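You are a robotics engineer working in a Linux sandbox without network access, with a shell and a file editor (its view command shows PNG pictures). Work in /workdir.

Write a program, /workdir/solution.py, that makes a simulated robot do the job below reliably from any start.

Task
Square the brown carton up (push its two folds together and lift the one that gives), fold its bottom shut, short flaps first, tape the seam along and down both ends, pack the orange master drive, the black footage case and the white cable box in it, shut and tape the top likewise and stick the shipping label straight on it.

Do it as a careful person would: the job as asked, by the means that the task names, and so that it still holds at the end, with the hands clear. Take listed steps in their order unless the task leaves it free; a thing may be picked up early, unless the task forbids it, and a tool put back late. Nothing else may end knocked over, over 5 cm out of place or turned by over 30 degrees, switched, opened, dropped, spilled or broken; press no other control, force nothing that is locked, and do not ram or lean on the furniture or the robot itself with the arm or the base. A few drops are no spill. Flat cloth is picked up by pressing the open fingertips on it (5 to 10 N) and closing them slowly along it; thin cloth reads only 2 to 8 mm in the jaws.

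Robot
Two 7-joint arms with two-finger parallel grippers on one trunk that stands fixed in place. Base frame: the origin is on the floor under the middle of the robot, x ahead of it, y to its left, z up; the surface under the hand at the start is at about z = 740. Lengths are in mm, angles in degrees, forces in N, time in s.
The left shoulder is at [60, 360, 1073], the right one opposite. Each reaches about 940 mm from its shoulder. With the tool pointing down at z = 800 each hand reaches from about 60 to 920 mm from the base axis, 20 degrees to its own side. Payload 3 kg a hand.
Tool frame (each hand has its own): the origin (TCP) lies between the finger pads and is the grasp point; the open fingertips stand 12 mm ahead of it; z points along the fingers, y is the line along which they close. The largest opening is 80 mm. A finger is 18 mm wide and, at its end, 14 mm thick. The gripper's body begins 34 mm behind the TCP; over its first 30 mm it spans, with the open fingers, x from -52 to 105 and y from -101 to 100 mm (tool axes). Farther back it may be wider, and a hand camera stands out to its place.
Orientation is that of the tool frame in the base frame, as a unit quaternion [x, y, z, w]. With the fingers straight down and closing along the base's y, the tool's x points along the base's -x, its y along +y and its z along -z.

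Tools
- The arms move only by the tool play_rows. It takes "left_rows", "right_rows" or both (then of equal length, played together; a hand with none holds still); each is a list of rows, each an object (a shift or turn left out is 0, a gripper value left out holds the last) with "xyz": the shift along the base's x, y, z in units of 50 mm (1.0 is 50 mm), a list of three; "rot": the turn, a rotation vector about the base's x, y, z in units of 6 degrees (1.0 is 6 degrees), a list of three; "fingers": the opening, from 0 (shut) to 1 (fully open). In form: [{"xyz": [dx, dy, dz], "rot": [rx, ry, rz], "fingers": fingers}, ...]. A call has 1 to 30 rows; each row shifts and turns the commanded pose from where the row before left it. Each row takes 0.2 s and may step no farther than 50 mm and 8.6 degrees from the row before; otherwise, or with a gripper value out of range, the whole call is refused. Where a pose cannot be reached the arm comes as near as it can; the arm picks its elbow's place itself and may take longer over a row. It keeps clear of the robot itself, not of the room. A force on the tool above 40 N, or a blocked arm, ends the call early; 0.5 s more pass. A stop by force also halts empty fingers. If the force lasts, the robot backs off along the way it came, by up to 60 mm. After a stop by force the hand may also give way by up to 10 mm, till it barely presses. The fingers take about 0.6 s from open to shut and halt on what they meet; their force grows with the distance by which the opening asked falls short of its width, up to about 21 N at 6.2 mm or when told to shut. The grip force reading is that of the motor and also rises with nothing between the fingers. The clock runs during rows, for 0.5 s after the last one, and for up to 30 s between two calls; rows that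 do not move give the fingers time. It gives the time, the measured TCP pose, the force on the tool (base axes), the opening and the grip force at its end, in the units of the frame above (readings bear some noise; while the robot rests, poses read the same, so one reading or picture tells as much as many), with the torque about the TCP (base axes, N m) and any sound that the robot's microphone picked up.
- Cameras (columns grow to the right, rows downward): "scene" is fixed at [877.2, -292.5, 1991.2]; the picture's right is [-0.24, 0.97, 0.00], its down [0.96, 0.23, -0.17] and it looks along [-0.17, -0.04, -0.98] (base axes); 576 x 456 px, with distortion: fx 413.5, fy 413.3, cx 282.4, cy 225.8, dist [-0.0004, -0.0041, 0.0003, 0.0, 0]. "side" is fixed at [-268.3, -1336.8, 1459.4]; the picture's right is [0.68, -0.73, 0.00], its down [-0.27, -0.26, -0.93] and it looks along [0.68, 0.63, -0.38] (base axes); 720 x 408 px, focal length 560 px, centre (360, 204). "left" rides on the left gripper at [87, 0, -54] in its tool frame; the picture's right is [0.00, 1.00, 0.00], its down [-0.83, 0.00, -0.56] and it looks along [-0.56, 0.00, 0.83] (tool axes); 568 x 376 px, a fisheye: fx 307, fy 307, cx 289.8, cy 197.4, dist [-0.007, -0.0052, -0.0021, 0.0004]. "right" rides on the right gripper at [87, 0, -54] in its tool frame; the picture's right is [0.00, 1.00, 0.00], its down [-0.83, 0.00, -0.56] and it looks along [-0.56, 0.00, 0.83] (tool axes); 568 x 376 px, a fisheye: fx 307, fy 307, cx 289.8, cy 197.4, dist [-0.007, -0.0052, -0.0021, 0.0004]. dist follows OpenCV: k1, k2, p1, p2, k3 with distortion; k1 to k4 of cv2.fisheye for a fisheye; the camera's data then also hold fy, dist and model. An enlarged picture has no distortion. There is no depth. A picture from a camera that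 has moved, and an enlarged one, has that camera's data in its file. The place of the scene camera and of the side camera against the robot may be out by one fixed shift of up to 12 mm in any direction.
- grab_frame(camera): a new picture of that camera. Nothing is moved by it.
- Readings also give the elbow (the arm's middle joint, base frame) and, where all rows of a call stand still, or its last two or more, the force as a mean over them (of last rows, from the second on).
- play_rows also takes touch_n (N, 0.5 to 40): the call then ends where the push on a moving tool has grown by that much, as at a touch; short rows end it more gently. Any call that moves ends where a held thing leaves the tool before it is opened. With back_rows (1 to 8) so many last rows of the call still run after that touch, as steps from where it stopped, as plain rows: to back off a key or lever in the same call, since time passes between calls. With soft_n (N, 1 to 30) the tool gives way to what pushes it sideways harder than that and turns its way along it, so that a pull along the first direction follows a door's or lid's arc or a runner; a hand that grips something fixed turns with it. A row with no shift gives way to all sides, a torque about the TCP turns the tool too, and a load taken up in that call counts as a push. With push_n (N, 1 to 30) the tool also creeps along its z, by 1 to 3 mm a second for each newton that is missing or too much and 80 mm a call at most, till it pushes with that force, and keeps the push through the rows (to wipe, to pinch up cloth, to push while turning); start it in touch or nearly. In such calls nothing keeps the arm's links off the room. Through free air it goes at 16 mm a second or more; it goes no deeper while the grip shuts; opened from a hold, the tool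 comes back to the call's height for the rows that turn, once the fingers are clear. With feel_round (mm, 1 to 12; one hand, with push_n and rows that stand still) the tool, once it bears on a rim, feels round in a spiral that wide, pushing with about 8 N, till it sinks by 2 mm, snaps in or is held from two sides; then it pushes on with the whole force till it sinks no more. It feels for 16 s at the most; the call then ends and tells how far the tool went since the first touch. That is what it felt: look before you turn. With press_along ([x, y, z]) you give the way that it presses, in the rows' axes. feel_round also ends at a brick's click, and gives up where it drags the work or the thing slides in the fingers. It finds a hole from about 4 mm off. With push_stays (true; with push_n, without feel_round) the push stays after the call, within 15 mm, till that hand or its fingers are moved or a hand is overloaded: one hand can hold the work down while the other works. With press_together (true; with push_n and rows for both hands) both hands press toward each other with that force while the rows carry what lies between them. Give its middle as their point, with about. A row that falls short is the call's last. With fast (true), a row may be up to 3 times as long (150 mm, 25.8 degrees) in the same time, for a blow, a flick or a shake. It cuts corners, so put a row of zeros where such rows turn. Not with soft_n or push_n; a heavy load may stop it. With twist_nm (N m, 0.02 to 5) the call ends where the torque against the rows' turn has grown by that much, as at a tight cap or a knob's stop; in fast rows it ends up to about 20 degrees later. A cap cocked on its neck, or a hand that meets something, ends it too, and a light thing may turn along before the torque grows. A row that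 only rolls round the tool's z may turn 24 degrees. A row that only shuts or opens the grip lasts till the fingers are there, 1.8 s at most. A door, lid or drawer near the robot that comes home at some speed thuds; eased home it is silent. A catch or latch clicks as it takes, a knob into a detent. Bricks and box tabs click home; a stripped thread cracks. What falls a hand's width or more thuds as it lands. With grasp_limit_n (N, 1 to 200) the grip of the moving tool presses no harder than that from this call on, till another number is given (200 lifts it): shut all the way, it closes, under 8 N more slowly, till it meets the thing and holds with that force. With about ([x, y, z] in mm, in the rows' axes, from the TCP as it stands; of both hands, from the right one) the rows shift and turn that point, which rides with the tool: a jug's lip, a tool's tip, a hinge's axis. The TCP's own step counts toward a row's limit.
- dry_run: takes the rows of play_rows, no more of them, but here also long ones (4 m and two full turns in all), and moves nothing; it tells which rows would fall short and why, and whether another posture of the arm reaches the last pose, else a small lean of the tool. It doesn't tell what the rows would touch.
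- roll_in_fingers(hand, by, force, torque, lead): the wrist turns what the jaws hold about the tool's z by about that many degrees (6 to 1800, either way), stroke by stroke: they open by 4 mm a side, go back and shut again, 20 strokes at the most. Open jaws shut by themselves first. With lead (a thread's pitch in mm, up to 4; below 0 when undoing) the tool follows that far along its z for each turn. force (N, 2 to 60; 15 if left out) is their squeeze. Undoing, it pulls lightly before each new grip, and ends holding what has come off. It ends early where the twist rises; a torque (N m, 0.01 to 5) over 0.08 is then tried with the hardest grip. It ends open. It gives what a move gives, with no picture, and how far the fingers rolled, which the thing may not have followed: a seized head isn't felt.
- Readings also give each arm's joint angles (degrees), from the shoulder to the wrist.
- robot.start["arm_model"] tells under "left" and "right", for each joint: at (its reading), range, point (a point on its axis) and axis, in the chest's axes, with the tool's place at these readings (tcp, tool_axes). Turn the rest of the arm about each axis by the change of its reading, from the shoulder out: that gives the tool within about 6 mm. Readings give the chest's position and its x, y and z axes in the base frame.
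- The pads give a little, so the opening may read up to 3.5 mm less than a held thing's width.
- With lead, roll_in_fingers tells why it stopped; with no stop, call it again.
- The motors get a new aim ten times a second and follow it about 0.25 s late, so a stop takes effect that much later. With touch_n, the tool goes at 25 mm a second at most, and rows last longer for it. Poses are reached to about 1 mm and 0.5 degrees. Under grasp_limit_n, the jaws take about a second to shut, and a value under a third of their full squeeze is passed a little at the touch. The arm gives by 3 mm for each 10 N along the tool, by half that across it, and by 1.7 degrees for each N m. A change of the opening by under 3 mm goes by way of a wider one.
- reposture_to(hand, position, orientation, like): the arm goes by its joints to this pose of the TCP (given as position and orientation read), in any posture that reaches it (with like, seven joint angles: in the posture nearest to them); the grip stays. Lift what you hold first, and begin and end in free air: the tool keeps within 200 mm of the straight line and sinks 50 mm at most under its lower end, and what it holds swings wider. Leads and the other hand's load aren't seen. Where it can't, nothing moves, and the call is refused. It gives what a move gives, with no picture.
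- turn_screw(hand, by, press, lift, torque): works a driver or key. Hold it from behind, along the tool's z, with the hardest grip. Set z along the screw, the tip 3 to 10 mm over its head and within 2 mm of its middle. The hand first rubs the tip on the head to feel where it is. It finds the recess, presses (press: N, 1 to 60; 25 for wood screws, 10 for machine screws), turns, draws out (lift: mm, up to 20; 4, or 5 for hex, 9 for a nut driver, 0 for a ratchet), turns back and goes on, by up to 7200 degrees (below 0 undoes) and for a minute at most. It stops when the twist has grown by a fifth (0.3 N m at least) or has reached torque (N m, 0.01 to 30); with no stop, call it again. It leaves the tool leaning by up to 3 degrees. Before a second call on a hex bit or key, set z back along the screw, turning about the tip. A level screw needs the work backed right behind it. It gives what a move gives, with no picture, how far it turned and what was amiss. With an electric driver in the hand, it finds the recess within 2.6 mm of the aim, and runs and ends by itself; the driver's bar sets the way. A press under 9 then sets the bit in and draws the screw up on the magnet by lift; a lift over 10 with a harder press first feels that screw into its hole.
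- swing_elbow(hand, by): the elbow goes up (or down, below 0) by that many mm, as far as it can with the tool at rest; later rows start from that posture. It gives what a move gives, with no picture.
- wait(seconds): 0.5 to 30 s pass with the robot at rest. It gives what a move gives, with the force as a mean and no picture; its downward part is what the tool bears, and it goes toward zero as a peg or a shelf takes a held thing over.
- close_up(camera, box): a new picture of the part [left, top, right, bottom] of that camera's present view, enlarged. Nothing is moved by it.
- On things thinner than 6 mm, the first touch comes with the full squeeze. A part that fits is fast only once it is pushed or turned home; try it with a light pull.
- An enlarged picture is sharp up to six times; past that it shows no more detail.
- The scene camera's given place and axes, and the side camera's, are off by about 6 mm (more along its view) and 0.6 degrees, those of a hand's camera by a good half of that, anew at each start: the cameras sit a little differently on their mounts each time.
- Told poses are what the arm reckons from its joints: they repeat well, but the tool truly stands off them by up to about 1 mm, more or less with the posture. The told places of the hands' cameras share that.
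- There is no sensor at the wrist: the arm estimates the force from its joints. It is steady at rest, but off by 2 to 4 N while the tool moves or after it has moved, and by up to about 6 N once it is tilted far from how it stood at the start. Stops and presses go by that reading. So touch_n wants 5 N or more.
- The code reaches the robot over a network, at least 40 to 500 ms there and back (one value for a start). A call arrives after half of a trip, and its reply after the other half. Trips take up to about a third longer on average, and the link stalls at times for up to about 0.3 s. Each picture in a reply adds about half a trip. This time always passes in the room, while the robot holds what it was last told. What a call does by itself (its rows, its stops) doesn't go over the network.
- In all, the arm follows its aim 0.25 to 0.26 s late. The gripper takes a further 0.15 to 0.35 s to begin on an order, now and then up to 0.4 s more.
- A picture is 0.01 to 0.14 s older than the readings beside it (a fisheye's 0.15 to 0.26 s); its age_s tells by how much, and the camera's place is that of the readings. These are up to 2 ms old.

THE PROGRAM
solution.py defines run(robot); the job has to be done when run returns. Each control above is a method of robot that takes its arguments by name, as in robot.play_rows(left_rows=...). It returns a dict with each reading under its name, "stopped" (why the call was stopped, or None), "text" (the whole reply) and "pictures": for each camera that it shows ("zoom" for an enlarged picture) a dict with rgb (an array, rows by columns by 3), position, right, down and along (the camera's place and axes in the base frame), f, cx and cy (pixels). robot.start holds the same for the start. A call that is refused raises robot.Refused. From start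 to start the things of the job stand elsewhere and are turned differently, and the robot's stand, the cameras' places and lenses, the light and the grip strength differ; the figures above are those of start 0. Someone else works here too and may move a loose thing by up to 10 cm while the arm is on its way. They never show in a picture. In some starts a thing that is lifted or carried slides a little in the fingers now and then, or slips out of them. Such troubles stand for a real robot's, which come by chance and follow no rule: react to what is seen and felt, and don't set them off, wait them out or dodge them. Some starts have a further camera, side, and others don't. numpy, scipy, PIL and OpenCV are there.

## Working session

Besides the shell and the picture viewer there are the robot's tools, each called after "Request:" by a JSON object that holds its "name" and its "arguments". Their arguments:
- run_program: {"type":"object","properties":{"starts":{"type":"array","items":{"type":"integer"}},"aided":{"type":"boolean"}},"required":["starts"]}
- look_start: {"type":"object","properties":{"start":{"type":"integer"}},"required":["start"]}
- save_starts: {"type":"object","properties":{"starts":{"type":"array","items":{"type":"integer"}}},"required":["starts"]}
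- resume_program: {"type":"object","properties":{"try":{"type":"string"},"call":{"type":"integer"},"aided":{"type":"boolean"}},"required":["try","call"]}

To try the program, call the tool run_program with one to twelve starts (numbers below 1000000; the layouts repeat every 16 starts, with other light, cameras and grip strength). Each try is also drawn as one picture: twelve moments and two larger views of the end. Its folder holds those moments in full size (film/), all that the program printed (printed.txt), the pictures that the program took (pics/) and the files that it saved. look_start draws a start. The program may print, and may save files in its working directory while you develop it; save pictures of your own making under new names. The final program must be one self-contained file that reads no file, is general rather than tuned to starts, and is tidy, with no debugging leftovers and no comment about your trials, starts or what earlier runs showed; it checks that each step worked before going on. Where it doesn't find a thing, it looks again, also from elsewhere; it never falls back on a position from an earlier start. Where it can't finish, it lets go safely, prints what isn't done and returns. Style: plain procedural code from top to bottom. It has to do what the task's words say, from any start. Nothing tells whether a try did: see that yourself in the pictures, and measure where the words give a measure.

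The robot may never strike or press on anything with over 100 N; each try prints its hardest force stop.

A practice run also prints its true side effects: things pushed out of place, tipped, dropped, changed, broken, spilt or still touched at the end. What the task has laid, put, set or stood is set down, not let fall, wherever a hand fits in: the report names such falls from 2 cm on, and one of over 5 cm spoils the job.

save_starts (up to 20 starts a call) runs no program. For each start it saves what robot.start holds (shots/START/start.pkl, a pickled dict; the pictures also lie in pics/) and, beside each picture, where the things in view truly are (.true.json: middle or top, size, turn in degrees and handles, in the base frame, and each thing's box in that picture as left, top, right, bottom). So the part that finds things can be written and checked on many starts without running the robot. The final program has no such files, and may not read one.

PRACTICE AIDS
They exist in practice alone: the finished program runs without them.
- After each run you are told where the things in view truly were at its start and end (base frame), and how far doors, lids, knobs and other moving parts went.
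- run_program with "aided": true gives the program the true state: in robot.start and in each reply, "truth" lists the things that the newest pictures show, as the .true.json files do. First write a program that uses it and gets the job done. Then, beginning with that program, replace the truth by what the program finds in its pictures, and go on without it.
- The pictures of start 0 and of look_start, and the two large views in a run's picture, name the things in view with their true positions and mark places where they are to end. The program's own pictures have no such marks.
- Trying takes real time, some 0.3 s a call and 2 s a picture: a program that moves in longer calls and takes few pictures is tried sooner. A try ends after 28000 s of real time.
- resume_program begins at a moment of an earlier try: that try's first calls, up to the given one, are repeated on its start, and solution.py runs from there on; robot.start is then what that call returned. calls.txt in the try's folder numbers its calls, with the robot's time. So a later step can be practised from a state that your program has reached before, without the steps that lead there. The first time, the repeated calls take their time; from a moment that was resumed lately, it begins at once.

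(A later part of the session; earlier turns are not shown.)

Request:
{"name": "run_program", "arguments": {"starts": [25,23,16,27,28,29,30,31,33,35,40,42], "aided": true}}

```text
start 25: the program ran to its end; ended at 1392 s after 570 calls; force stops 0; side effects: none; picture: runs/041_start25/film.png
truly, at the start (base frame, mm): brown carton middle [610.0, -265.0, 746.0], turned -51.0 degrees; orange master drive middle [420.0, -108.0, 755.0], turned 125.0 degrees; brown carton inside top [575.0, -293.0, 832.0], turned -51.0 degrees; black footage case middle [624.0, 120.0, 756.0], turned 117.0 degrees; white cable box middle [403.0, 155.0, 760.0], turned -160.0 degrees; shipping label middle [635.0, -10.0, 819.0], turned -90.0 degrees; brown carton front bottom flap middle [537.0, -325.0, 746.0], turned to 0.0 degrees (shut 90.0, open 0.0); brown carton left bottom flap middle [518.0, -295.0, 753.0], turned to 0.0 degrees (shut 90.0, open 0.0); green packing mat middle [545.0, -320.0, 742.0], turned -90.0 degrees; brown carton left wall middle [588.0, -238.0, 753.0], turned to 2.0 degrees (shut 90.0, open 0.0); brown carton back bottom flap middle [645.0, -456.0, 756.0], turned to 0.0 degrees (shut 90.0, open 0.0); brown carton back wall middle [718.0, -397.0, 756.0], turned to 178.0 degrees (shut 90.0, open 0.0); brown carton right bottom flap middle [670.0, -481.0, 749.0], turned to -0.0 degrees (shut 90.0, open 0.0); brown carton left top flap middle [657.0, -181.0, 753.0], turned to 0.0 degrees (shut 90.0, open 0.0); brown carton front top flap middle [683.0, -206.0, 746.0], turned to 0.0 degrees (shut 90.0, open 0.0); brown carton back top flap middle [790.0, -337.0, 756.0], turned to 0.0 degrees (shut 90.0, open 0.0)
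truly, at the end (base frame, mm): brown carton middle [549.0, -387.0, 796.0], turned -158.0 degrees; orange master drive middle [520.0, -316.0, 758.0], turned 23.0 degrees; brown carton inside top [516.0, -307.0, 752.0], turned -158.0 degrees; white cable box middle [521.0, -318.0, 809.0], turned -157.0 degrees; shipping label middle [500.0, -268.0, 849.0], turned -68.0 degrees
truly, parts that move: brown carton front bottom flap turns from 90 (shut) to 0 (open) degrees: 0 at the start, -0.2 to 90.4 on the way, 90 at the end; brown carton left bottom flap turns from 90 (shut) to 0 (open) degrees: 0 at the start, 0 to 162.7 on the way, 89.7 at the end; brown carton left wall turns from 90 (shut) to 0 (open) degrees: 2 at the start, 2 to 132.6 on the way, 87.8 at the end; brown carton back bottom flap turns from 90 (shut) to 0 (open) degrees: 0 at the start, 0 to 90.3 on the way, 90 at the end; brown carton back wall turns from 90 (shut) to 0 (open) degrees: 178 at the start, 47.4 to 178 on the way, 92.2 at the end; brown carton right bottom flap turns from 90 (shut) to 0 (open) degrees: -0 at the start, -0.1 to 164.6 on the way, 89.7 at the end; brown carton left top flap turns from 90 (shut) to 0 (open) degrees: 0 at the start, 0 to 163.9 on the way, 92.1 at the end; brown carton front top flap turns from 90 (shut) to 0 (open) degrees: 0 at the start, -0.4 to 90.4 on the way, 90.2 at the end
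Could not square the carton up: the orange master drive is not where it was found
Could not tape the top: stopped in row 8 (right hand): the held thing left the tool; the commanded pose is now the measured one

start 23: the program ran to its end; ended at 534 s after 257 calls; force stops 0; side effects: none; picture: runs/041_start23/film.png
truly, at the start (base frame, mm): brown carton middle [530.0, -235.0, 746.0], turned -90.0 degrees; orange master drive middle [450.0, -50.0, 755.0], turned -88.0 degrees; brown carton inside top [485.0, -235.0, 832.0], turned -90.0 degrees; black footage case middle [477.0, 217.0, 752.0], turned -116.0 degrees; white cable box middle [441.0, 42.0, 760.0], turned -112.0 degrees; shipping label middle [635.0, -10.0, 819.0], turned -90.0 degrees; brown carton front bottom flap middle [436.0, -235.0, 746.0], turned to 0.0 degrees (shut 90.0, open 0.0); brown carton left bottom flap middle [440.0, -200.0, 753.0], turned to 0.0 degrees (shut 90.0, open 0.0); brown carton left wall middle [530.0, -200.0, 753.0], turned to 2.0 degrees (shut 90.0, open 0.0); brown carton back bottom flap middle [436.0, -405.0, 756.0], turned to 0.0 degrees (shut 90.0, open 0.0); green packing mat middle [545.0, -320.0, 742.0], turned -90.0 degrees; brown carton back wall middle [530.0, -405.0, 756.0], turned to 178.0 degrees (shut 90.0, open 0.0); brown carton right bottom flap middle [440.0, -440.0, 749.0], turned to -0.0 degrees (shut 90.0, open 0.0); label feeder middle [661.0, -10.0, 781.0], turned -90.0 degrees; brown carton left top flap middle [620.0, -200.0, 753.0], turned to 0.0 degrees (shut 90.0, open 0.0); brown carton front top flap middle [624.0, -235.0, 746.0], turned to 0.0 degrees (shut 90.0, open 0.0)
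truly, at the end (base frame, mm): brown carton middle [607.0, -380.0, 796.0], turned -174.0 degrees; orange master drive middle [430.0, -59.0, 755.0], turned -88.0 degrees; brown carton inside top [597.0, -294.0, 752.0], turned -174.0 degrees; black footage case middle [477.0, 217.0, 752.0], turned -116.0 degrees; white cable box middle [441.0, 43.0, 760.0], turned -112.0 degrees; shipping label middle [635.0, 3.0, 819.0], turned -91.0 degrees
truly, parts that move: brown carton front bottom flap turns from 90 (shut) to 0 (open) degrees: 0 at the start, -0.4 to 90.4 on the way, 90.2 at the end; brown carton left bottom flap turns from 90 (shut) to 0 (open) degrees: 0 at the start, 0 to 164.1 on the way, 89.9 at the end; brown carton left wall turns from 90 (shut) to 0 (open) degrees: 2 at the start, 2 to 133.7 on the way, 87.8 at the end; brown carton back bottom flap turns from 90 (shut) to 0 (open) degrees: 0 at the start, 0 to 90.4 on the way, 90.1 at the end; brown carton back wall turns from 90 (shut) to 0 (open) degrees: 178 at the start, 46.3 to 178 on the way, 92.2 at the end; brown carton right bottom flap turns from 90 (shut) to 0 (open) degrees: -0 at the start, -0 to 163.9 on the way, 89.9 at the end; brown carton left top flap turns from 90 (shut) to 0 (open) degrees: 0 at the start, 0 to 0 on the way, 0 at the end; brown carton front top flap turns from 90 (shut) to 0 (open) degrees: 0 at the start, 0 to 1.1 on the way, 0.9 at the end
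Could not pack the orange master drive: stopped in row 12 (left hand): the held thing left the tool; the commanded pose is now the measured one
Could not pack the orange master drive: left hand out of reach, approached as far as the arm can
Could not pack the orange master drive: left hand out of reach, approached as far as the arm can
Could not pack the orange master drive: left hand out of reach, approached as far as the arm can
Not done: pack the orange master drive; pack the black footage case; pack the white cable box; fold the top shut; tape the top; stick the label on

start 16: the program ran to its end; ended at 963 s after 438 calls; force stops 0; side effects: none; picture: runs/041_start16/film.png
truly, at the start (base frame, mm): brown carton middle [622.0, -117.0, 746.0], turned -90.0 degrees; orange master drive middle [541.0, 68.0, 755.0], turned -88.0 degrees; brown carton inside top [577.0, -117.0, 832.0], turned -90.0 degrees; black footage case middle [659.0, 233.0, 756.0], turned -94.0 degrees; white cable box middle [515.0, 262.0, 760.0], turned 152.0 degrees; shipping label middle [726.0, 109.0, 819.0], turned -90.0 degrees; brown carton back wall middle [622.0, -287.0, 756.0], turned to 178.0 degrees (shut 90.0, open 0.0); brown carton right wall middle [622.0, -322.0, 749.0], turned to 2.0 degrees (shut 90.0, open 0.0); brown carton back top flap middle [716.0, -286.0, 756.0], turned to 0.0 degrees (shut 90.0, open 0.0); brown carton back bottom flap middle [528.0, -287.0, 756.0], turned to 0.0 degrees (shut 90.0, open 0.0); green packing mat middle [637.0, -202.0, 742.0], turned -90.0 degrees; brown carton right bottom flap middle [532.0, -322.0, 749.0], turned to -0.0 degrees (shut 90.0, open 0.0); brown carton left wall middle [622.0,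 -82.0, 753.0], turned to 2.0 degrees (shut 90.0, open 0.0); brown carton front top flap middle [715.0, -116.0, 746.0], turned to 0.0 degrees (shut 90.0, open 0.0); brown carton front bottom flap middle [528.0, -117.0, 746.0], turned to 0.0 degrees (shut 90.0, open 0.0); brown carton left top flap middle [711.0, -81.0, 753.0], turned to 0.0 degrees (shut 90.0, open 0.0)
truly, at the end (base frame, mm): brown carton middle [616.0, -355.0, 796.0], turned -165.0 degrees; orange master drive middle [591.0, -285.0, 758.0], turned -166.0 degrees; brown carton inside top [594.0, -271.0, 752.0], turned -165.0 degrees; black footage case middle [592.0, -285.0, 781.0], turned -166.0 degrees; white cable box middle [590.0, -284.0, 809.0], turned -165.0 degrees; shipping label middle [582.0, -227.0, 849.0], turned -75.0 degrees
truly, parts that move: brown carton back wall turns from 90 (shut) to 0 (open) degrees: 178 at the start, 47.3 to 178 on the way, 92.2 at the end; brown carton right wall turns from 90 (shut) to 0 (open) degrees: 2 at the start, 2 to 132.7 on the way, 87.8 at the end; brown carton back top flap turns from 90 (shut) to 0 (open) degrees: 0 at the start, -0.1 to 90.3 on the way, 90.1 at the end; brown carton back bottom flap turns from 90 (shut) to 0 (open) degrees: 0 at the start, 0 to 90.3 on the way, 90 at the end; brown carton right bottom flap turns from 90 (shut) to 0 (open) degrees: -0 at the start, -0 to 164.4 on the way, 89.7 at the end; brown carton left wall turns from 90 (shut) to 0 (open) degrees: 2 at the start, 2 to 132.7 on the way, 87.8 at the end; brown carton front top flap turns from 90 (shut) to 0 (open) degrees: 0 at the start, -0.3 to 90.3 on the way, 90.2 at the end; brown carton front bottom flap turns from 90 (shut) to 0 (open) degrees: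 0 at the start, 0 to 90.3 on the way, 90 at the end

start 27: the program ran to its end; ended at 667 s after 290 calls; force stops 0; side effects: none; picture: runs/041_start27/film.png
truly, at the start (base frame, mm): brown carton middle [530.0, -219.0, 746.0], turned -90.0 degrees; orange master drive middle [420.0, 216.0, 751.0], turned -93.0 degrees; brown carton inside top [486.0, -219.0, 832.0], turned -90.0 degrees; black footage case middle [410.0, 25.0, 756.0], turned 140.0 degrees; white cable box middle [531.0, 87.0, 760.0], turned 120.0 degrees; shipping label middle [636.0, 5.0, 819.0], turned -90.0 degrees; label feeder middle [662.0, 5.0, 781.0], turned -90.0 degrees; brown carton back bottom flap middle [436.0, -389.0, 756.0], turned to 0.0 degrees (shut 90.0, open 0.0); brown carton front bottom flap middle [437.0, -219.0, 746.0], turned to 0.0 degrees (shut 90.0, open 0.0); brown carton right bottom flap middle [440.0, -424.0, 749.0], turned to -0.0 degrees (shut 90.0, open 0.0); brown carton left bottom flap middle [441.0, -184.0, 753.0], turned to 0.0 degrees (shut 90.0, open 0.0); brown carton back wall middle [530.0, -389.0, 756.0], turned to 178.0 degrees (shut 90.0, open 0.0); green packing mat middle [545.0, -304.0, 742.0], turned -90.0 degrees; brown carton left wall middle [531.0, -184.0, 753.0], turned to 2.0 degrees (shut 90.0, open 0.0); brown carton right wall middle [530.0, -424.0, 749.0], turned to 2.0 degrees (shut 90.0, open 0.0); brown carton back top flap middle [624.0, -390.0, 756.0], turned to 0.0 degrees (shut 90.0, open 0.0)
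truly, at the end (base frame, mm): brown carton middle [608.0, -365.0, 880.0], turned 11.0 degrees; orange master drive middle [420.0, 216.0, 751.0], turned -93.0 degrees; brown carton inside top [592.0, -280.0, 925.0], turned 11.0 degrees; black footage case middle [410.0, 26.0, 756.0], turned 140.0 degrees; white cable box middle [531.0, 88.0, 760.0], turned 120.0 degrees; shipping label middle [635.0, 24.0, 819.0], turned -94.0 degrees
truly, parts that move: brown carton back bottom flap turns from 90 (shut) to 0 (open) degrees: 0 at the start, 0 to 90.4 on the way, 89.8 at the end; brown carton front bottom flap turns from 90 (shut) to 0 (open) degrees: 0 at the start, -0.3 to 90.4 on the way, 90.1 at the end; brown carton right bottom flap turns from 90 (shut) to 0 (open) degrees: -0 at the start, -0 to 163.5 on the way, 89.9 at the end; brown carton left bottom flap turns from 90 (shut) to 0 (open) degrees: 0 at the start, 0 to 162.3 on the way, 89.9 at the end; brown carton back wall turns from 90 (shut) to 0 (open) degrees: 178 at the start, 46.2 to 178 on the way, 92.2 at the end; brown carton left wall turns from 90 (shut) to 0 (open) degrees: 2 at the start, 2 to 133.8 on the way, 87.8 at the end; brown carton right wall turns from 90 (shut) to 0 (open) degrees: 2 at the start, 2 to 133.8 on the way, 87.8 at the end; brown carton back top flap turns from 90 (shut) to 0 (open) degrees: 0 at the start, 0 to 4.8 on the way, 2.1 at the end
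Could not turn the carton over: the carton is not open at the top
Could not turn the carton over: the carton is not open at the top
Could not turn the carton over: the carton is not open at the top
Could not turn the carton over: the carton is not open at the top
Not done: turn the carton over; pack the orange master drive; pack the black footage case; pack the white cable box; fold the top shut; tape the top; stick the label on

start 28: the program ran to its end; ended at 1152 s after 490 calls; force stops 0; side effects: none; picture: runs/041_start28/film.png
truly, at the start (base frame, mm): brown carton middle [524.0, -184.0, 746.0], turned -89.0 degrees; orange master drive middle [402.0, 207.0, 755.0], turned 103.0 degrees; brown carton inside top [480.0, -184.0, 832.0], turned -89.0 degrees; black footage case middle [546.0, 74.0, 756.0], turned -176.0 degrees; white cable box middle [525.0, 248.0, 758.0], turned -147.0 degrees; shipping label middle [627.0, 42.0, 819.0], turned -89.0 degrees; label feeder middle [653.0, 43.0, 781.0], turned -89.0 degrees; brown carton back top flap middle [620.0, -353.0, 756.0], turned to 0.0 degrees (shut 90.0, open 0.0); brown carton back wall middle [526.0, -354.0, 756.0], turned to 178.0 degrees (shut 90.0, open 0.0); brown carton right wall middle [526.0, -389.0, 749.0], turned to 2.0 degrees (shut 90.0, open 0.0); green packing mat middle [540.0, -268.0, 742.0], turned -89.0 degrees; brown carton back bottom flap middle [432.0, -355.0, 756.0], turned to 0.0 degrees (shut 90.0, open 0.0); brown carton right bottom flap middle [436.0, -390.0, 749.0], turned to -0.0 degrees (shut 90.0, open 0.0); brown carton front top flap middle [618.0, -183.0, 746.0], turned to 0.0 degrees (shut 90.0, open 0.0); brown carton left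 top flap middle [614.0, -148.0, 753.0], turned to 0.0 degrees (shut 90.0, open 0.0); brown carton left wall middle [524.0, -149.0, 753.0], turned to 2.0 degrees (shut 90.0, open 0.0)
truly, at the end (base frame, mm): brown carton middle [538.0, -393.0, 796.0], turned -158.0 degrees; orange master drive middle [508.0, -324.0, 758.0], turned 22.0 degrees; brown carton inside top [506.0, -313.0, 752.0], turned -158.0 degrees; white cable box middle [509.0, -326.0, 809.0], turned -158.0 degrees; shipping label middle [487.0, -276.0, 849.0], turned -68.0 degrees
truly, parts that move: brown carton back top flap turns from 90 (shut) to 0 (open) degrees: 0 at the start, 0 to 90.3 on the way, 90.2 at the end; brown carton back wall turns from 90 (shut) to 0 (open) degrees: 178 at the start, 47.4 to 178 on the way, 92.2 at the end; brown carton right wall turns from 90 (shut) to 0 (open) degrees: 2 at the start, 2 to 132.6 on the way, 87.8 at the end; brown carton back bottom flap turns from 90 (shut) to 0 (open) degrees: 0 at the start, 0 to 90.4 on the way, 90 at the end; brown carton right bottom flap turns from 90 (shut) to 0 (open) degrees: -0 at the start, -0 to 162.7 on the way, 89.7 at the end; brown carton front top flap turns from 90 (shut) to 0 (open) degrees: 0 at the start, -0.7 to 90.4 on the way, 90.2 at the end; brown carton left top flap turns from 90 (shut) to 0 (open) degrees: 0 at the start, 0 to 164 on the way, 91.6 at the end; brown carton left wall turns from 90 (shut) to 0 (open) degrees: 2 at the start, 2 to 132.6 on the way, 87.8 at the end
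Could not pack the black footage case: the black footage case was not felt
Could not tape the top: it found no way there; nothing moved

start 29: the program ran to its end; ended at 1275 s after 546 calls; force stops 0; side effects: none; picture: runs/041_start29/film.png
truly, at the start (base frame, mm): brown carton middle [507.0, -236.0, 746.0], turned -9.0 degrees; orange master drive middle [400.0, 0.0, 755.0], turned -88.0 degrees; brown carton inside top [500.0, -280.0, 832.0], turned -9.0 degrees; black footage case middle [496.0, 297.0, 752.0], turned -4.0 degrees; white cable box middle [540.0, 184.0, 760.0], turned -118.0 degrees; shipping label middle [585.0, 40.0, 819.0], turned -90.0 degrees; brown carton left wall middle [472.0, -230.0, 753.0], turned to 2.0 degrees (shut 90.0, open 0.0); brown carton left top flap middle [486.0, -142.0, 753.0], turned to 0.0 degrees (shut 90.0, open 0.0); label feeder middle [611.0, 40.0, 781.0], turned -90.0 degrees; green packing mat middle [495.0, -270.0, 742.0], turned -90.0 degrees; brown carton left bottom flap middle [458.0, -319.0, 753.0], turned to 0.0 degrees (shut 90.0, open 0.0); brown carton front top flap middle [521.0, -143.0, 746.0], turned to 0.0 degrees (shut 90.0, open 0.0); brown carton front bottom flap middle [492.0, -329.0, 746.0], turned to 0.0 degrees (shut 90.0, open 0.0); brown carton back wall middle [674.0, -262.0, 756.0], turned to 178.0 degrees (shut 90.0, open 0.0); brown carton back top flap middle [689.0, -169.0, 756.0], turned to 0.0 degrees (shut 90.0, open 0.0); brown carton back bottom flap middle [660.0, -355.0, 756.0], turned to 0.0 degrees (shut 90.0, open 0.0)
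truly, at the end (base frame, mm): brown carton middle [497.0, -413.0, 796.0], turned -158.0 degrees; orange master drive middle [468.0, -344.0, 759.0], turned -158.0 degrees; brown carton inside top [464.0, -332.0, 752.0], turned -158.0 degrees; white cable box middle [468.0, -345.0, 810.0], turned -157.0 degrees; shipping label middle [584.0, 38.0, 819.0], turned -92.0 degrees
truly, parts that move: brown carton left wall turns from 90 (shut) to 0 (open) degrees: 2 at the start, 2 to 132.6 on the way, 87.8 at the end; brown carton left top flap turns from 90 (shut) to 0 (open) degrees: 0 at the start, 0 to 161.7 on the way, 91.4 at the end; brown carton left bottom flap turns from 90 (shut) to 0 (open) degrees: 0 at the start, 0 to 161.4 on the way, 89.7 at the end; brown carton front top flap turns from 90 (shut) to 0 (open) degrees: 0 at the start, -0.7 to 90.4 on the way, 90.1 at the end; brown carton front bottom flap turns from 90 (shut) to 0 (open) degrees: 0 at the start, -0.2 to 90.3 on the way, 89.9 at the end; brown carton back wall turns from 90 (shut) to 0 (open) degrees: 178 at the start, 47.4 to 178 on the way, 92.2 at the end; brown carton back top flap turns from 90 (shut) to 0 (open) degrees: 0 at the start, 0 to 90.3 on the way, 89.8 at the end; brown carton back bottom flap turns from 90 (shut) to 0 (open) degrees: 0 at the start, 0 to 90.3 on the way, 89.9 at the end
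Could not stick the label on: the left hand was stopped
Could not stick the label on: the left hand was stopped
Could not stick the label on: the left hand was stopped
Could not stick the label on: the left hand was stopped
Not done: stick the label on

start 30: the program ran to its end; ended at 951 s after 438 calls; force stops 0; side effects: none; picture: runs/041_start30/film.png
truly, at the start (base frame, mm): brown carton middle [523.0, -182.0, 746.0], turned -91.0 degrees; orange master drive middle [607.0, 163.0, 755.0], turned -114.0 degrees; brown carton inside top [478.0, -182.0, 832.0], turned -91.0 degrees; black footage case middle [418.0, 64.0, 756.0], turned -26.0 degrees; white cable box middle [459.0, 221.0, 760.0], turned -166.0 degrees; shipping label middle [631.0, 41.0, 819.0], turned -91.0 degrees; label feeder middle [657.0, 41.0, 781.0], turned -91.0 degrees; brown carton back top flap middle [614.0, -353.0, 756.0], turned to 0.0 degrees (shut 90.0, open 0.0); brown carton back wall middle [520.0, -352.0, 756.0], turned to 178.0 degrees (shut 90.0, open 0.0); brown carton right top flap middle [610.0, -388.0, 749.0], turned to -0.0 degrees (shut 90.0, open 0.0); brown carton right wall middle [520.0, -387.0, 749.0], turned to 2.0 degrees (shut 90.0, open 0.0); green packing mat middle [537.0, -267.0, 742.0], turned -91.0 degrees; brown carton back bottom flap middle [427.0, -351.0, 756.0], turned to 0.0 degrees (shut 90.0, open 0.0); brown carton right bottom flap middle [430.0, -386.0, 749.0], turned to -0.0 degrees (shut 90.0, open 0.0); brown carton front top flap middle [617.0, -183.0, 746.0], turned to 0.0 degrees (shut 90.0, open 0.0); red tape gun middle [541.0, -613.0, 773.0], turned 9.0 degrees
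truly, at the end (base frame, mm): brown carton middle [537.0, -393.0, 796.0], turned -158.0 degrees; orange master drive middle [507.0, -326.0, 758.0], turned -158.0 degrees; brown carton inside top [504.0, -313.0, 752.0], turned -158.0 degrees; black footage case middle [507.0, -324.0, 781.0], turned 22.0 degrees; white cable box middle [507.0, -325.0, 809.0], turned -158.0 degrees; shipping label middle [487.0, -272.0, 849.0], turned -68.0 degrees
truly, parts that move: brown carton back top flap turns from 90 (shut) to 0 (open) degrees: 0 at the start, 0 to 90.3 on the way, 90.2 at the end; brown carton back wall turns from 90 (shut) to 0 (open) degrees: 178 at the start, 47.8 to 178 on the way, 92.2 at the end; brown carton right top flap turns from 90 (shut) to 0 (open) degrees: -0 at the start, -0 to 161.3 on the way, 89.9 at the end; brown carton right wall turns from 90 (shut) to 0 (open) degrees: 2 at the start, 2 to 132.2 on the way, 87.8 at the end; brown carton back bottom flap turns from 90 (shut) to 0 (open) degrees: 0 at the start, 0 to 90.3 on the way, 90 at the end; brown carton right bottom flap turns from 90 (shut) to 0 (open) degrees: -0 at the start, -0 to 162.7 on the way, 89.7 at the end; brown carton front top flap turns from 90 (shut) to 0 (open) degrees: 0 at the start, -0.6 to 90.3 on the way, 90.1 at the end; brown carton front bottom flap turns from 90 (shut) to 0 (open) degrees: 0 at the start, 0 to 90.3 on the way, 90 at the end

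start 31: the program ran to its end; ended at 996 s after 462 calls; force stops 0; side effects: none; picture: runs/041_start31/film.png
truly, at the start (base frame, mm): brown carton middle [580.0, -135.0, 746.0], turned -90.0 degrees; orange master drive middle [473.0, 257.0, 755.0], turned 100.0 degrees; brown carton inside top [535.0, -135.0, 832.0], turned -90.0 degrees; black footage case middle [466.0, 38.0, 756.0], turned -88.0 degrees; white cable box middle [635.0, 266.0, 760.0], turned -126.0 degrees; shipping label middle [685.0, 90.0, 819.0], turned -90.0 degrees; brown carton back wall middle [580.0, -305.0, 756.0], turned to 178.0 degrees (shut 90.0, open 0.0); green packing mat middle [595.0, -220.0, 742.0], turned -90.0 degrees; brown carton back bottom flap middle [486.0, -305.0, 756.0], turned to 0.0 degrees (shut 90.0, open 0.0); brown carton right wall middle [580.0, -340.0, 749.0], turned to 2.0 degrees (shut 90.0, open 0.0); brown carton back top flap middle [674.0, -305.0, 756.0], turned to 0.0 degrees (shut 90.0, open 0.0); brown carton right bottom flap middle [490.0, -340.0, 749.0], turned to -0.0 degrees (shut 90.0, open 0.0); brown carton left wall middle [580.0, -100.0, 753.0], turned to 2.0 degrees (shut 90.0, open 0.0); brown carton front bottom flap middle [486.0, -135.0, 746.0], turned to 0.0 degrees (shut 90.0, open 0.0); brown carton left bottom flap middle [490.0, -100.0, 753.0], turned to 0.0 degrees (shut 90.0, open 0.0); brown carton front top flap middle [674.0, -135.0, 746.0], turned to 0.0 degrees (shut 90.0, open 0.0)
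truly, at the end (base frame, mm): brown carton middle [590.0, -365.0, 796.0], turned -159.0 degrees; brown carton inside top [559.0, -284.0, 752.0], turned -159.0 degrees; white cable box middle [563.0, -297.0, 809.0], turned -159.0 degrees; shipping label middle [540.0, -247.0, 849.0], turned -68.0 degrees
truly, parts that move: brown carton back wall turns from 90 (shut) to 0 (open) degrees: 178 at the start, 47.5 to 178 on the way, 92.2 at the end; brown carton back bottom flap turns from 90 (shut) to 0 (open) degrees: 0 at the start, 0 to 90.3 on the way, 90 at the end; brown carton right wall turns from 90 (shut) to 0 (open) degrees: 2 at the start, 2 to 132.5 on the way, 87.8 at the end; brown carton back top flap turns from 90 (shut) to 0 (open) degrees: 0 at the start, 0 to 90.3 on the way, 90.2 at the end; brown carton right bottom flap turns from 90 (shut) to 0 (open) degrees: -0 at the start, -0 to 164.9 on the way, 89.7 at the end; brown carton left wall turns from 90 (shut) to 0 (open) degrees: 2 at the start, 2 to 132.5 on the way, 87.8 at the end; brown carton front bottom flap turns from 90 (shut) to 0 (open) degrees: 0 at the start, -0.2 to 90.3 on the way, 90 at the end; brown carton left bottom flap turns from 90 (shut) to 0 (open) degrees: 0 at the start, 0 to 163.6 on the way, 89.7 at the end
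Could not pack the black footage case: the black footage case does not show in the carton
Could not tape the top: stopped in row 8 (right hand): the held thing left the tool; the commanded pose is now the measured one

start 33: the program ran to its end; ended at 1109 s after 518 calls; force stops 0; side effects: none; picture: runs/041_start33/film.png
truly, at the start (base frame, mm): brown carton middle [495.0, -250.0, 746.0], turned -14.0 degrees; orange master drive middle [476.0, -9.0, 755.0], turned -83.0 degrees; brown carton inside top [485.0, -293.0, 832.0], turned -14.0 degrees; black footage case middle [528.0, 154.0, 756.0], turned -98.0 degrees; white cable box middle [438.0, 287.0, 756.0], turned 83.0 degrees; shipping label middle [585.0, 40.0, 819.0], turned -90.0 degrees; brown carton left wall middle [461.0, -242.0, 753.0], turned to 2.0 degrees (shut 90.0, open 0.0); brown carton left bottom flap middle [440.0, -329.0, 753.0], turned to 0.0 degrees (shut 90.0, open 0.0); brown carton front bottom flap middle [473.0, -341.0, 746.0], turned to 0.0 degrees (shut 90.0, open 0.0); green packing mat middle [495.0, -270.0, 742.0], turned -90.0 degrees; brown carton left top flap middle [483.0, -154.0, 753.0], turned to 0.0 degrees (shut 90.0, open 0.0); brown carton front top flap middle [518.0, -159.0, 746.0], turned to 0.0 degrees (shut 90.0, open 0.0); label feeder middle [611.0, 40.0, 781.0], turned -90.0 degrees; brown carton back wall middle [660.0, -291.0, 756.0], turned to 178.0 degrees (shut 90.0, open 0.0); brown carton back bottom flap middle [638.0, -382.0, 756.0], turned to 0.0 degrees (shut 90.0, open 0.0); brown carton back top flap middle [683.0, -200.0, 756.0], turned to 0.0 degrees (shut 90.0, open 0.0)
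truly, at the end (base frame, mm): brown carton middle [497.0, -414.0, 796.0], turned -157.0 degrees; shipping label middle [489.0, 407.0, 740.0], turned 23.0 degrees
truly, parts that move: brown carton left wall turns from 90 (shut) to 0 (open) degrees: 2 at the start, 2 to 133.9 on the way, 87.8 at the end; brown carton left bottom flap turns from 90 (shut) to 0 (open) degrees: 0 at the start, 0 to 164.7 on the way, 89.7 at the end; brown carton front bottom flap turns from 90 (shut) to 0 (open) degrees: 0 at the start, -0.3 to 90.3 on the way, 90 at the end; brown carton left top flap turns from 90 (shut) to 0 (open) degrees: 0 at the start, 0 to 161.1 on the way, 92.4 at the end; brown carton front top flap turns from 90 (shut) to 0 (open) degrees: 0 at the start, -0.7 to 90.4 on the way, 90.2 at the end; brown carton back wall turns from 90 (shut) to 0 (open) degrees: 178 at the start, 46.1 to 178 on the way, 92.2 at the end; brown carton back bottom flap turns from 90 (shut) to 0 (open) degrees: 0 at the start, 0 to 90.3 on the way, 90 at the end; brown carton back top flap turns from 90 (shut) to 0 (open) degrees: 0 at the start, 0 to 90.3 on the way, 90.1 at the end
Could not stick the label on: the left hand was stopped
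Could not stick the label on: the label is not to be seen
Could not stick the label on: the label is not to be seen
Could not stick the label on: the label is not to be seen
Not done: stick the label on

start 35: the program ran to its end; ended at 1033 s after 459 calls; force stops 0; side effects: none; picture: runs/041_start35/film.png
truly, at the start (base frame, mm): brown carton middle [492.0, -159.0, 746.0], turned -11.0 degrees; orange master drive middle [450.0, 100.0, 755.0], turned -88.0 degrees; brown carton inside top [484.0, -203.0, 832.0], turned -11.0 degrees; black footage case middle [576.0, 404.0, 752.0], turned 28.0 degrees; white cable box middle [407.0, 177.0, 760.0], turned -81.0 degrees; shipping label middle [635.0, 140.0, 819.0], turned -90.0 degrees; green packing mat middle [545.0, -170.0, 742.0], turned -90.0 degrees; brown carton left wall middle [458.0, -152.0, 753.0], turned to 2.0 degrees (shut 90.0, open 0.0); brown carton front bottom flap middle [475.0, -251.0, 746.0], turned to 0.0 degrees (shut 90.0, open 0.0); brown carton left bottom flap middle [441.0, -241.0, 753.0], turned to 0.0 degrees (shut 90.0, open 0.0); brown carton back wall middle [659.0, -190.0, 756.0], turned to 178.0 degrees (shut 90.0, open 0.0); brown carton front top flap middle [510.0, -67.0, 746.0], turned to 0.0 degrees (shut 90.0, open 0.0); brown carton left top flap middle [474.0, -64.0, 753.0], turned to 0.0 degrees (shut 90.0, open 0.0); brown carton back bottom flap middle [642.0, -283.0, 756.0], turned to 0.0 degrees (shut 90.0, open 0.0); brown carton back top flap middle [677.0, -98.0, 756.0], turned to 0.0 degrees (shut 90.0, open 0.0); brown carton right bottom flap middle [677.0, -285.0, 749.0], turned to -0.0 degrees (shut 90.0, open 0.0)
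truly, at the end (base frame, mm): brown carton middle [546.0, -388.0, 796.0], turned -158.0 degrees; orange master drive middle [514.0, -321.0, 758.0], turned -158.0 degrees; brown carton inside top [514.0, -308.0, 752.0], turned -158.0 degrees; black footage case middle [514.0, -321.0, 781.0], turned 22.0 degrees; white cable box middle [515.0, -319.0, 809.0], turned -158.0 degrees; shipping label middle [494.0, -272.0, 849.0], turned -68.0 degrees
truly, parts that move: brown carton left wall turns from 90 (shut) to 0 (open) degrees: 2 at the start, 2 to 132.8 on the way, 87.8 at the end; brown carton front bottom flap turns from 90 (shut) to 0 (open) degrees: 0 at the start, 0 to 90.3 on the way, 90 at the end; brown carton left bottom flap turns from 90 (shut) to 0 (open) degrees: 0 at the start, 0 to 162.2 on the way, 89.7 at the end; brown carton back wall turns from 90 (shut) to 0 (open) degrees: 178 at the start, 47.2 to 178 on the way, 92.2 at the end; brown carton front top flap turns from 90 (shut) to 0 (open) degrees: 0 at the start, -0.4 to 90.3 on the way, 90.1 at the end; brown carton left top flap turns from 90 (shut) to 0 (open) degrees: 0 at the start, 0 to 164.1 on the way, 91 at the end; brown carton back bottom flap turns from 90 (shut) to 0 (open) degrees: 0 at the start, 0 to 90.3 on the way, 90 at the end; brown carton back top flap turns from 90 (shut) to 0 (open) degrees: 0 at the start, 0 to 90.3 on the way, 90.1 at the end

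start 40: the program ran to its end; ended at 988 s after 441 calls; force stops 0; side effects: none; picture: runs/041_start40/film.png
truly, at the start (base frame, mm): brown carton middle [580.0, -85.0, 746.0], turned -90.0 degrees; orange master drive middle [551.0, 86.0, 755.0], turned -73.0 degrees; brown carton inside top [535.0, -85.0, 832.0], turned -90.0 degrees; black footage case middle [429.0, 150.0, 756.0], turned 177.0 degrees; white cable box middle [518.0, 364.0, 758.0], turned -146.0 degrees; shipping label middle [685.0, 140.0, 819.0], turned -90.0 degrees; brown carton back wall middle [580.0, -255.0, 756.0], turned to 178.0 degrees (shut 90.0, open 0.0); brown carton back bottom flap middle [486.0, -255.0, 756.0], turned to 0.0 degrees (shut 90.0, open 0.0); brown carton right wall middle [580.0, -290.0, 749.0], turned to 2.0 degrees (shut 90.0, open 0.0); brown carton right bottom flap middle [490.0, -290.0, 749.0], turned to -0.0 degrees (shut 90.0, open 0.0); green packing mat middle [595.0, -170.0, 742.0], turned -90.0 degrees; brown carton back top flap middle [674.0, -255.0, 756.0], turned to 0.0 degrees (shut 90.0, open 0.0); brown carton right top flap middle [670.0, -290.0, 749.0], turned to -0.0 degrees (shut 90.0, open 0.0); brown carton front bottom flap middle [486.0, -85.0, 746.0], turned to 0.0 degrees (shut 90.0, open 0.0); brown carton left wall middle [580.0, -50.0, 753.0], turned to 2.0 degrees (shut 90.0, open 0.0); brown carton left bottom flap middle [490.0, -50.0, 753.0], turned to 0.0 degrees (shut 90.0, open 0.0)
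truly, at the end (base frame, mm): brown carton middle [598.0, -364.0, 796.0], turned -158.0 degrees; orange master drive middle [565.0, -299.0, 758.0], turned -158.0 degrees; brown carton inside top [566.0, -283.0, 752.0], turned -158.0 degrees; black footage case middle [564.0, -298.0, 781.0], turned -158.0 degrees; white cable box middle [566.0, -298.0, 809.0], turned -158.0 degrees; shipping label middle [545.0, -246.0, 849.0], turned -68.0 degrees
truly, parts that move: brown carton back wall turns from 90 (shut) to 0 (open) degrees: 178 at the start, 47.6 to 178 on the way, 92.2 at the end; brown carton back bottom flap turns from 90 (shut) to 0 (open) degrees: 0 at the start, 0 to 90.3 on the way, 90 at the end; brown carton right wall turns from 90 (shut) to 0 (open) degrees: 2 at the start, 2 to 132.4 on the way, 87.8 at the end; brown carton right bottom flap turns from 90 (shut) to 0 (open) degrees: -0 at the start, -0 to 163.4 on the way, 89.7 at the end; brown carton back top flap turns from 90 (shut) to 0 (open) degrees: 0 at the start, 0 to 90.3 on the way, 90.1 at the end; brown carton right top flap turns from 90 (shut) to 0 (open) degrees: -0 at the start, -0 to 162.6 on the way, 91.1 at the end; brown carton front bottom flap turns from 90 (shut) to 0 (open) degrees: 0 at the start, -0.3 to 90.3 on the way, 90 at the end; brown carton left wall turns from 90 (shut) to 0 (open) degrees: 2 at the start, 2 to 132.4 on the way, 87.8 at the end

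start 42: the program ran to its end; ended at 1127 s after 480 calls; force stops 0; side effects: none; picture: runs/041_start42/film.png
truly, at the start (base frame, mm): brown carton middle [573.0, -72.0, 746.0], turned -90.0 degrees; orange master drive middle [648.0, 309.0, 755.0], turned -77.0 degrees; brown carton inside top [529.0, -72.0, 832.0], turned -90.0 degrees; black footage case middle [522.0, 104.0, 756.0], turned -113.0 degrees; white cable box middle [448.0, 305.0, 760.0], turned -24.0 degrees; shipping label middle [680.0, 152.0, 819.0], turned -90.0 degrees; brown carton front top flap middle [667.0, -73.0, 746.0], turned to 0.0 degrees (shut 90.0, open 0.0); green packing mat middle [588.0, -157.0, 742.0], turned -90.0 degrees; brown carton left top flap middle [663.0, -37.0, 753.0], turned to 0.0 degrees (shut 90.0, open 0.0); brown carton back top flap middle [666.0, -242.0, 756.0], turned to 0.0 degrees (shut 90.0, open 0.0); brown carton left wall middle [573.0, -37.0, 753.0], turned to 2.0 degrees (shut 90.0, open 0.0); label feeder middle [706.0, 152.0, 781.0], turned -90.0 degrees; brown carton back wall middle [572.0, -242.0, 756.0], turned to 178.0 degrees (shut 90.0, open 0.0); brown carton front bottom flap middle [479.0, -71.0, 746.0], turned to 0.0 degrees (shut 90.0, open 0.0); brown carton left bottom flap middle [483.0, -36.0, 753.0], turned to 0.0 degrees (shut 90.0, open 0.0); brown carton back bottom flap middle [478.0, -241.0, 756.0], turned to 0.0 degrees (shut 90.0, open 0.0)
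truly, at the end (base frame, mm): brown carton middle [589.0, -366.0, 796.0], turned -157.0 degrees; orange master drive middle [560.0, -301.0, 758.0], turned -157.0 degrees; brown carton inside top [555.0, -286.0, 752.0], turned -157.0 degrees; black footage case middle [560.0, -299.0, 781.0], turned -158.0 degrees; white cable box middle [557.0, -297.0, 809.0], turned 23.0 degrees; shipping label middle [539.0, -248.0, 849.0], turned -67.0 degrees
truly, parts that move: brown carton front top flap turns from 90 (shut) to 0 (open) degrees: 0 at the start, -0.9 to 90.4 on the way, 90.2 at the end; brown carton left top flap turns from 90 (shut) to 0 (open) degrees: 0 at the start, 0 to 162.3 on the way, 93.3 at the end; brown carton back top flap turns from 90 (shut) to 0 (open) degrees: 0 at the start, 0 to 90.3 on the way, 90.2 at the end; brown carton left wall turns from 90 (shut) to 0 (open) degrees: 2 at the start, 2 to 132.7 on the way, 87.8 at the end; brown carton back wall turns from 90 (shut) to 0 (open) degrees: 178 at the start, 47.3 to 178 on the way, 92.2 at the end; brown carton front bottom flap turns from 90 (shut) to 0 (open) degrees: 0 at the start, -0.1 to 90.3 on the way, 90 at the end; brown carton left bottom flap turns from 90 (shut) to 0 (open) degrees: 0 at the start, 0 to 164.4 on the way, 89.7 at the end; brown carton back bottom flap turns from 90 (shut) to 0 (open) degrees: 0 at the start, 0 to 90.3 on the way, 90 at the end
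Could not tape the bottom: stopped in row 8 (right hand): the held thing left the tool; the commanded pose is now the measured one
```

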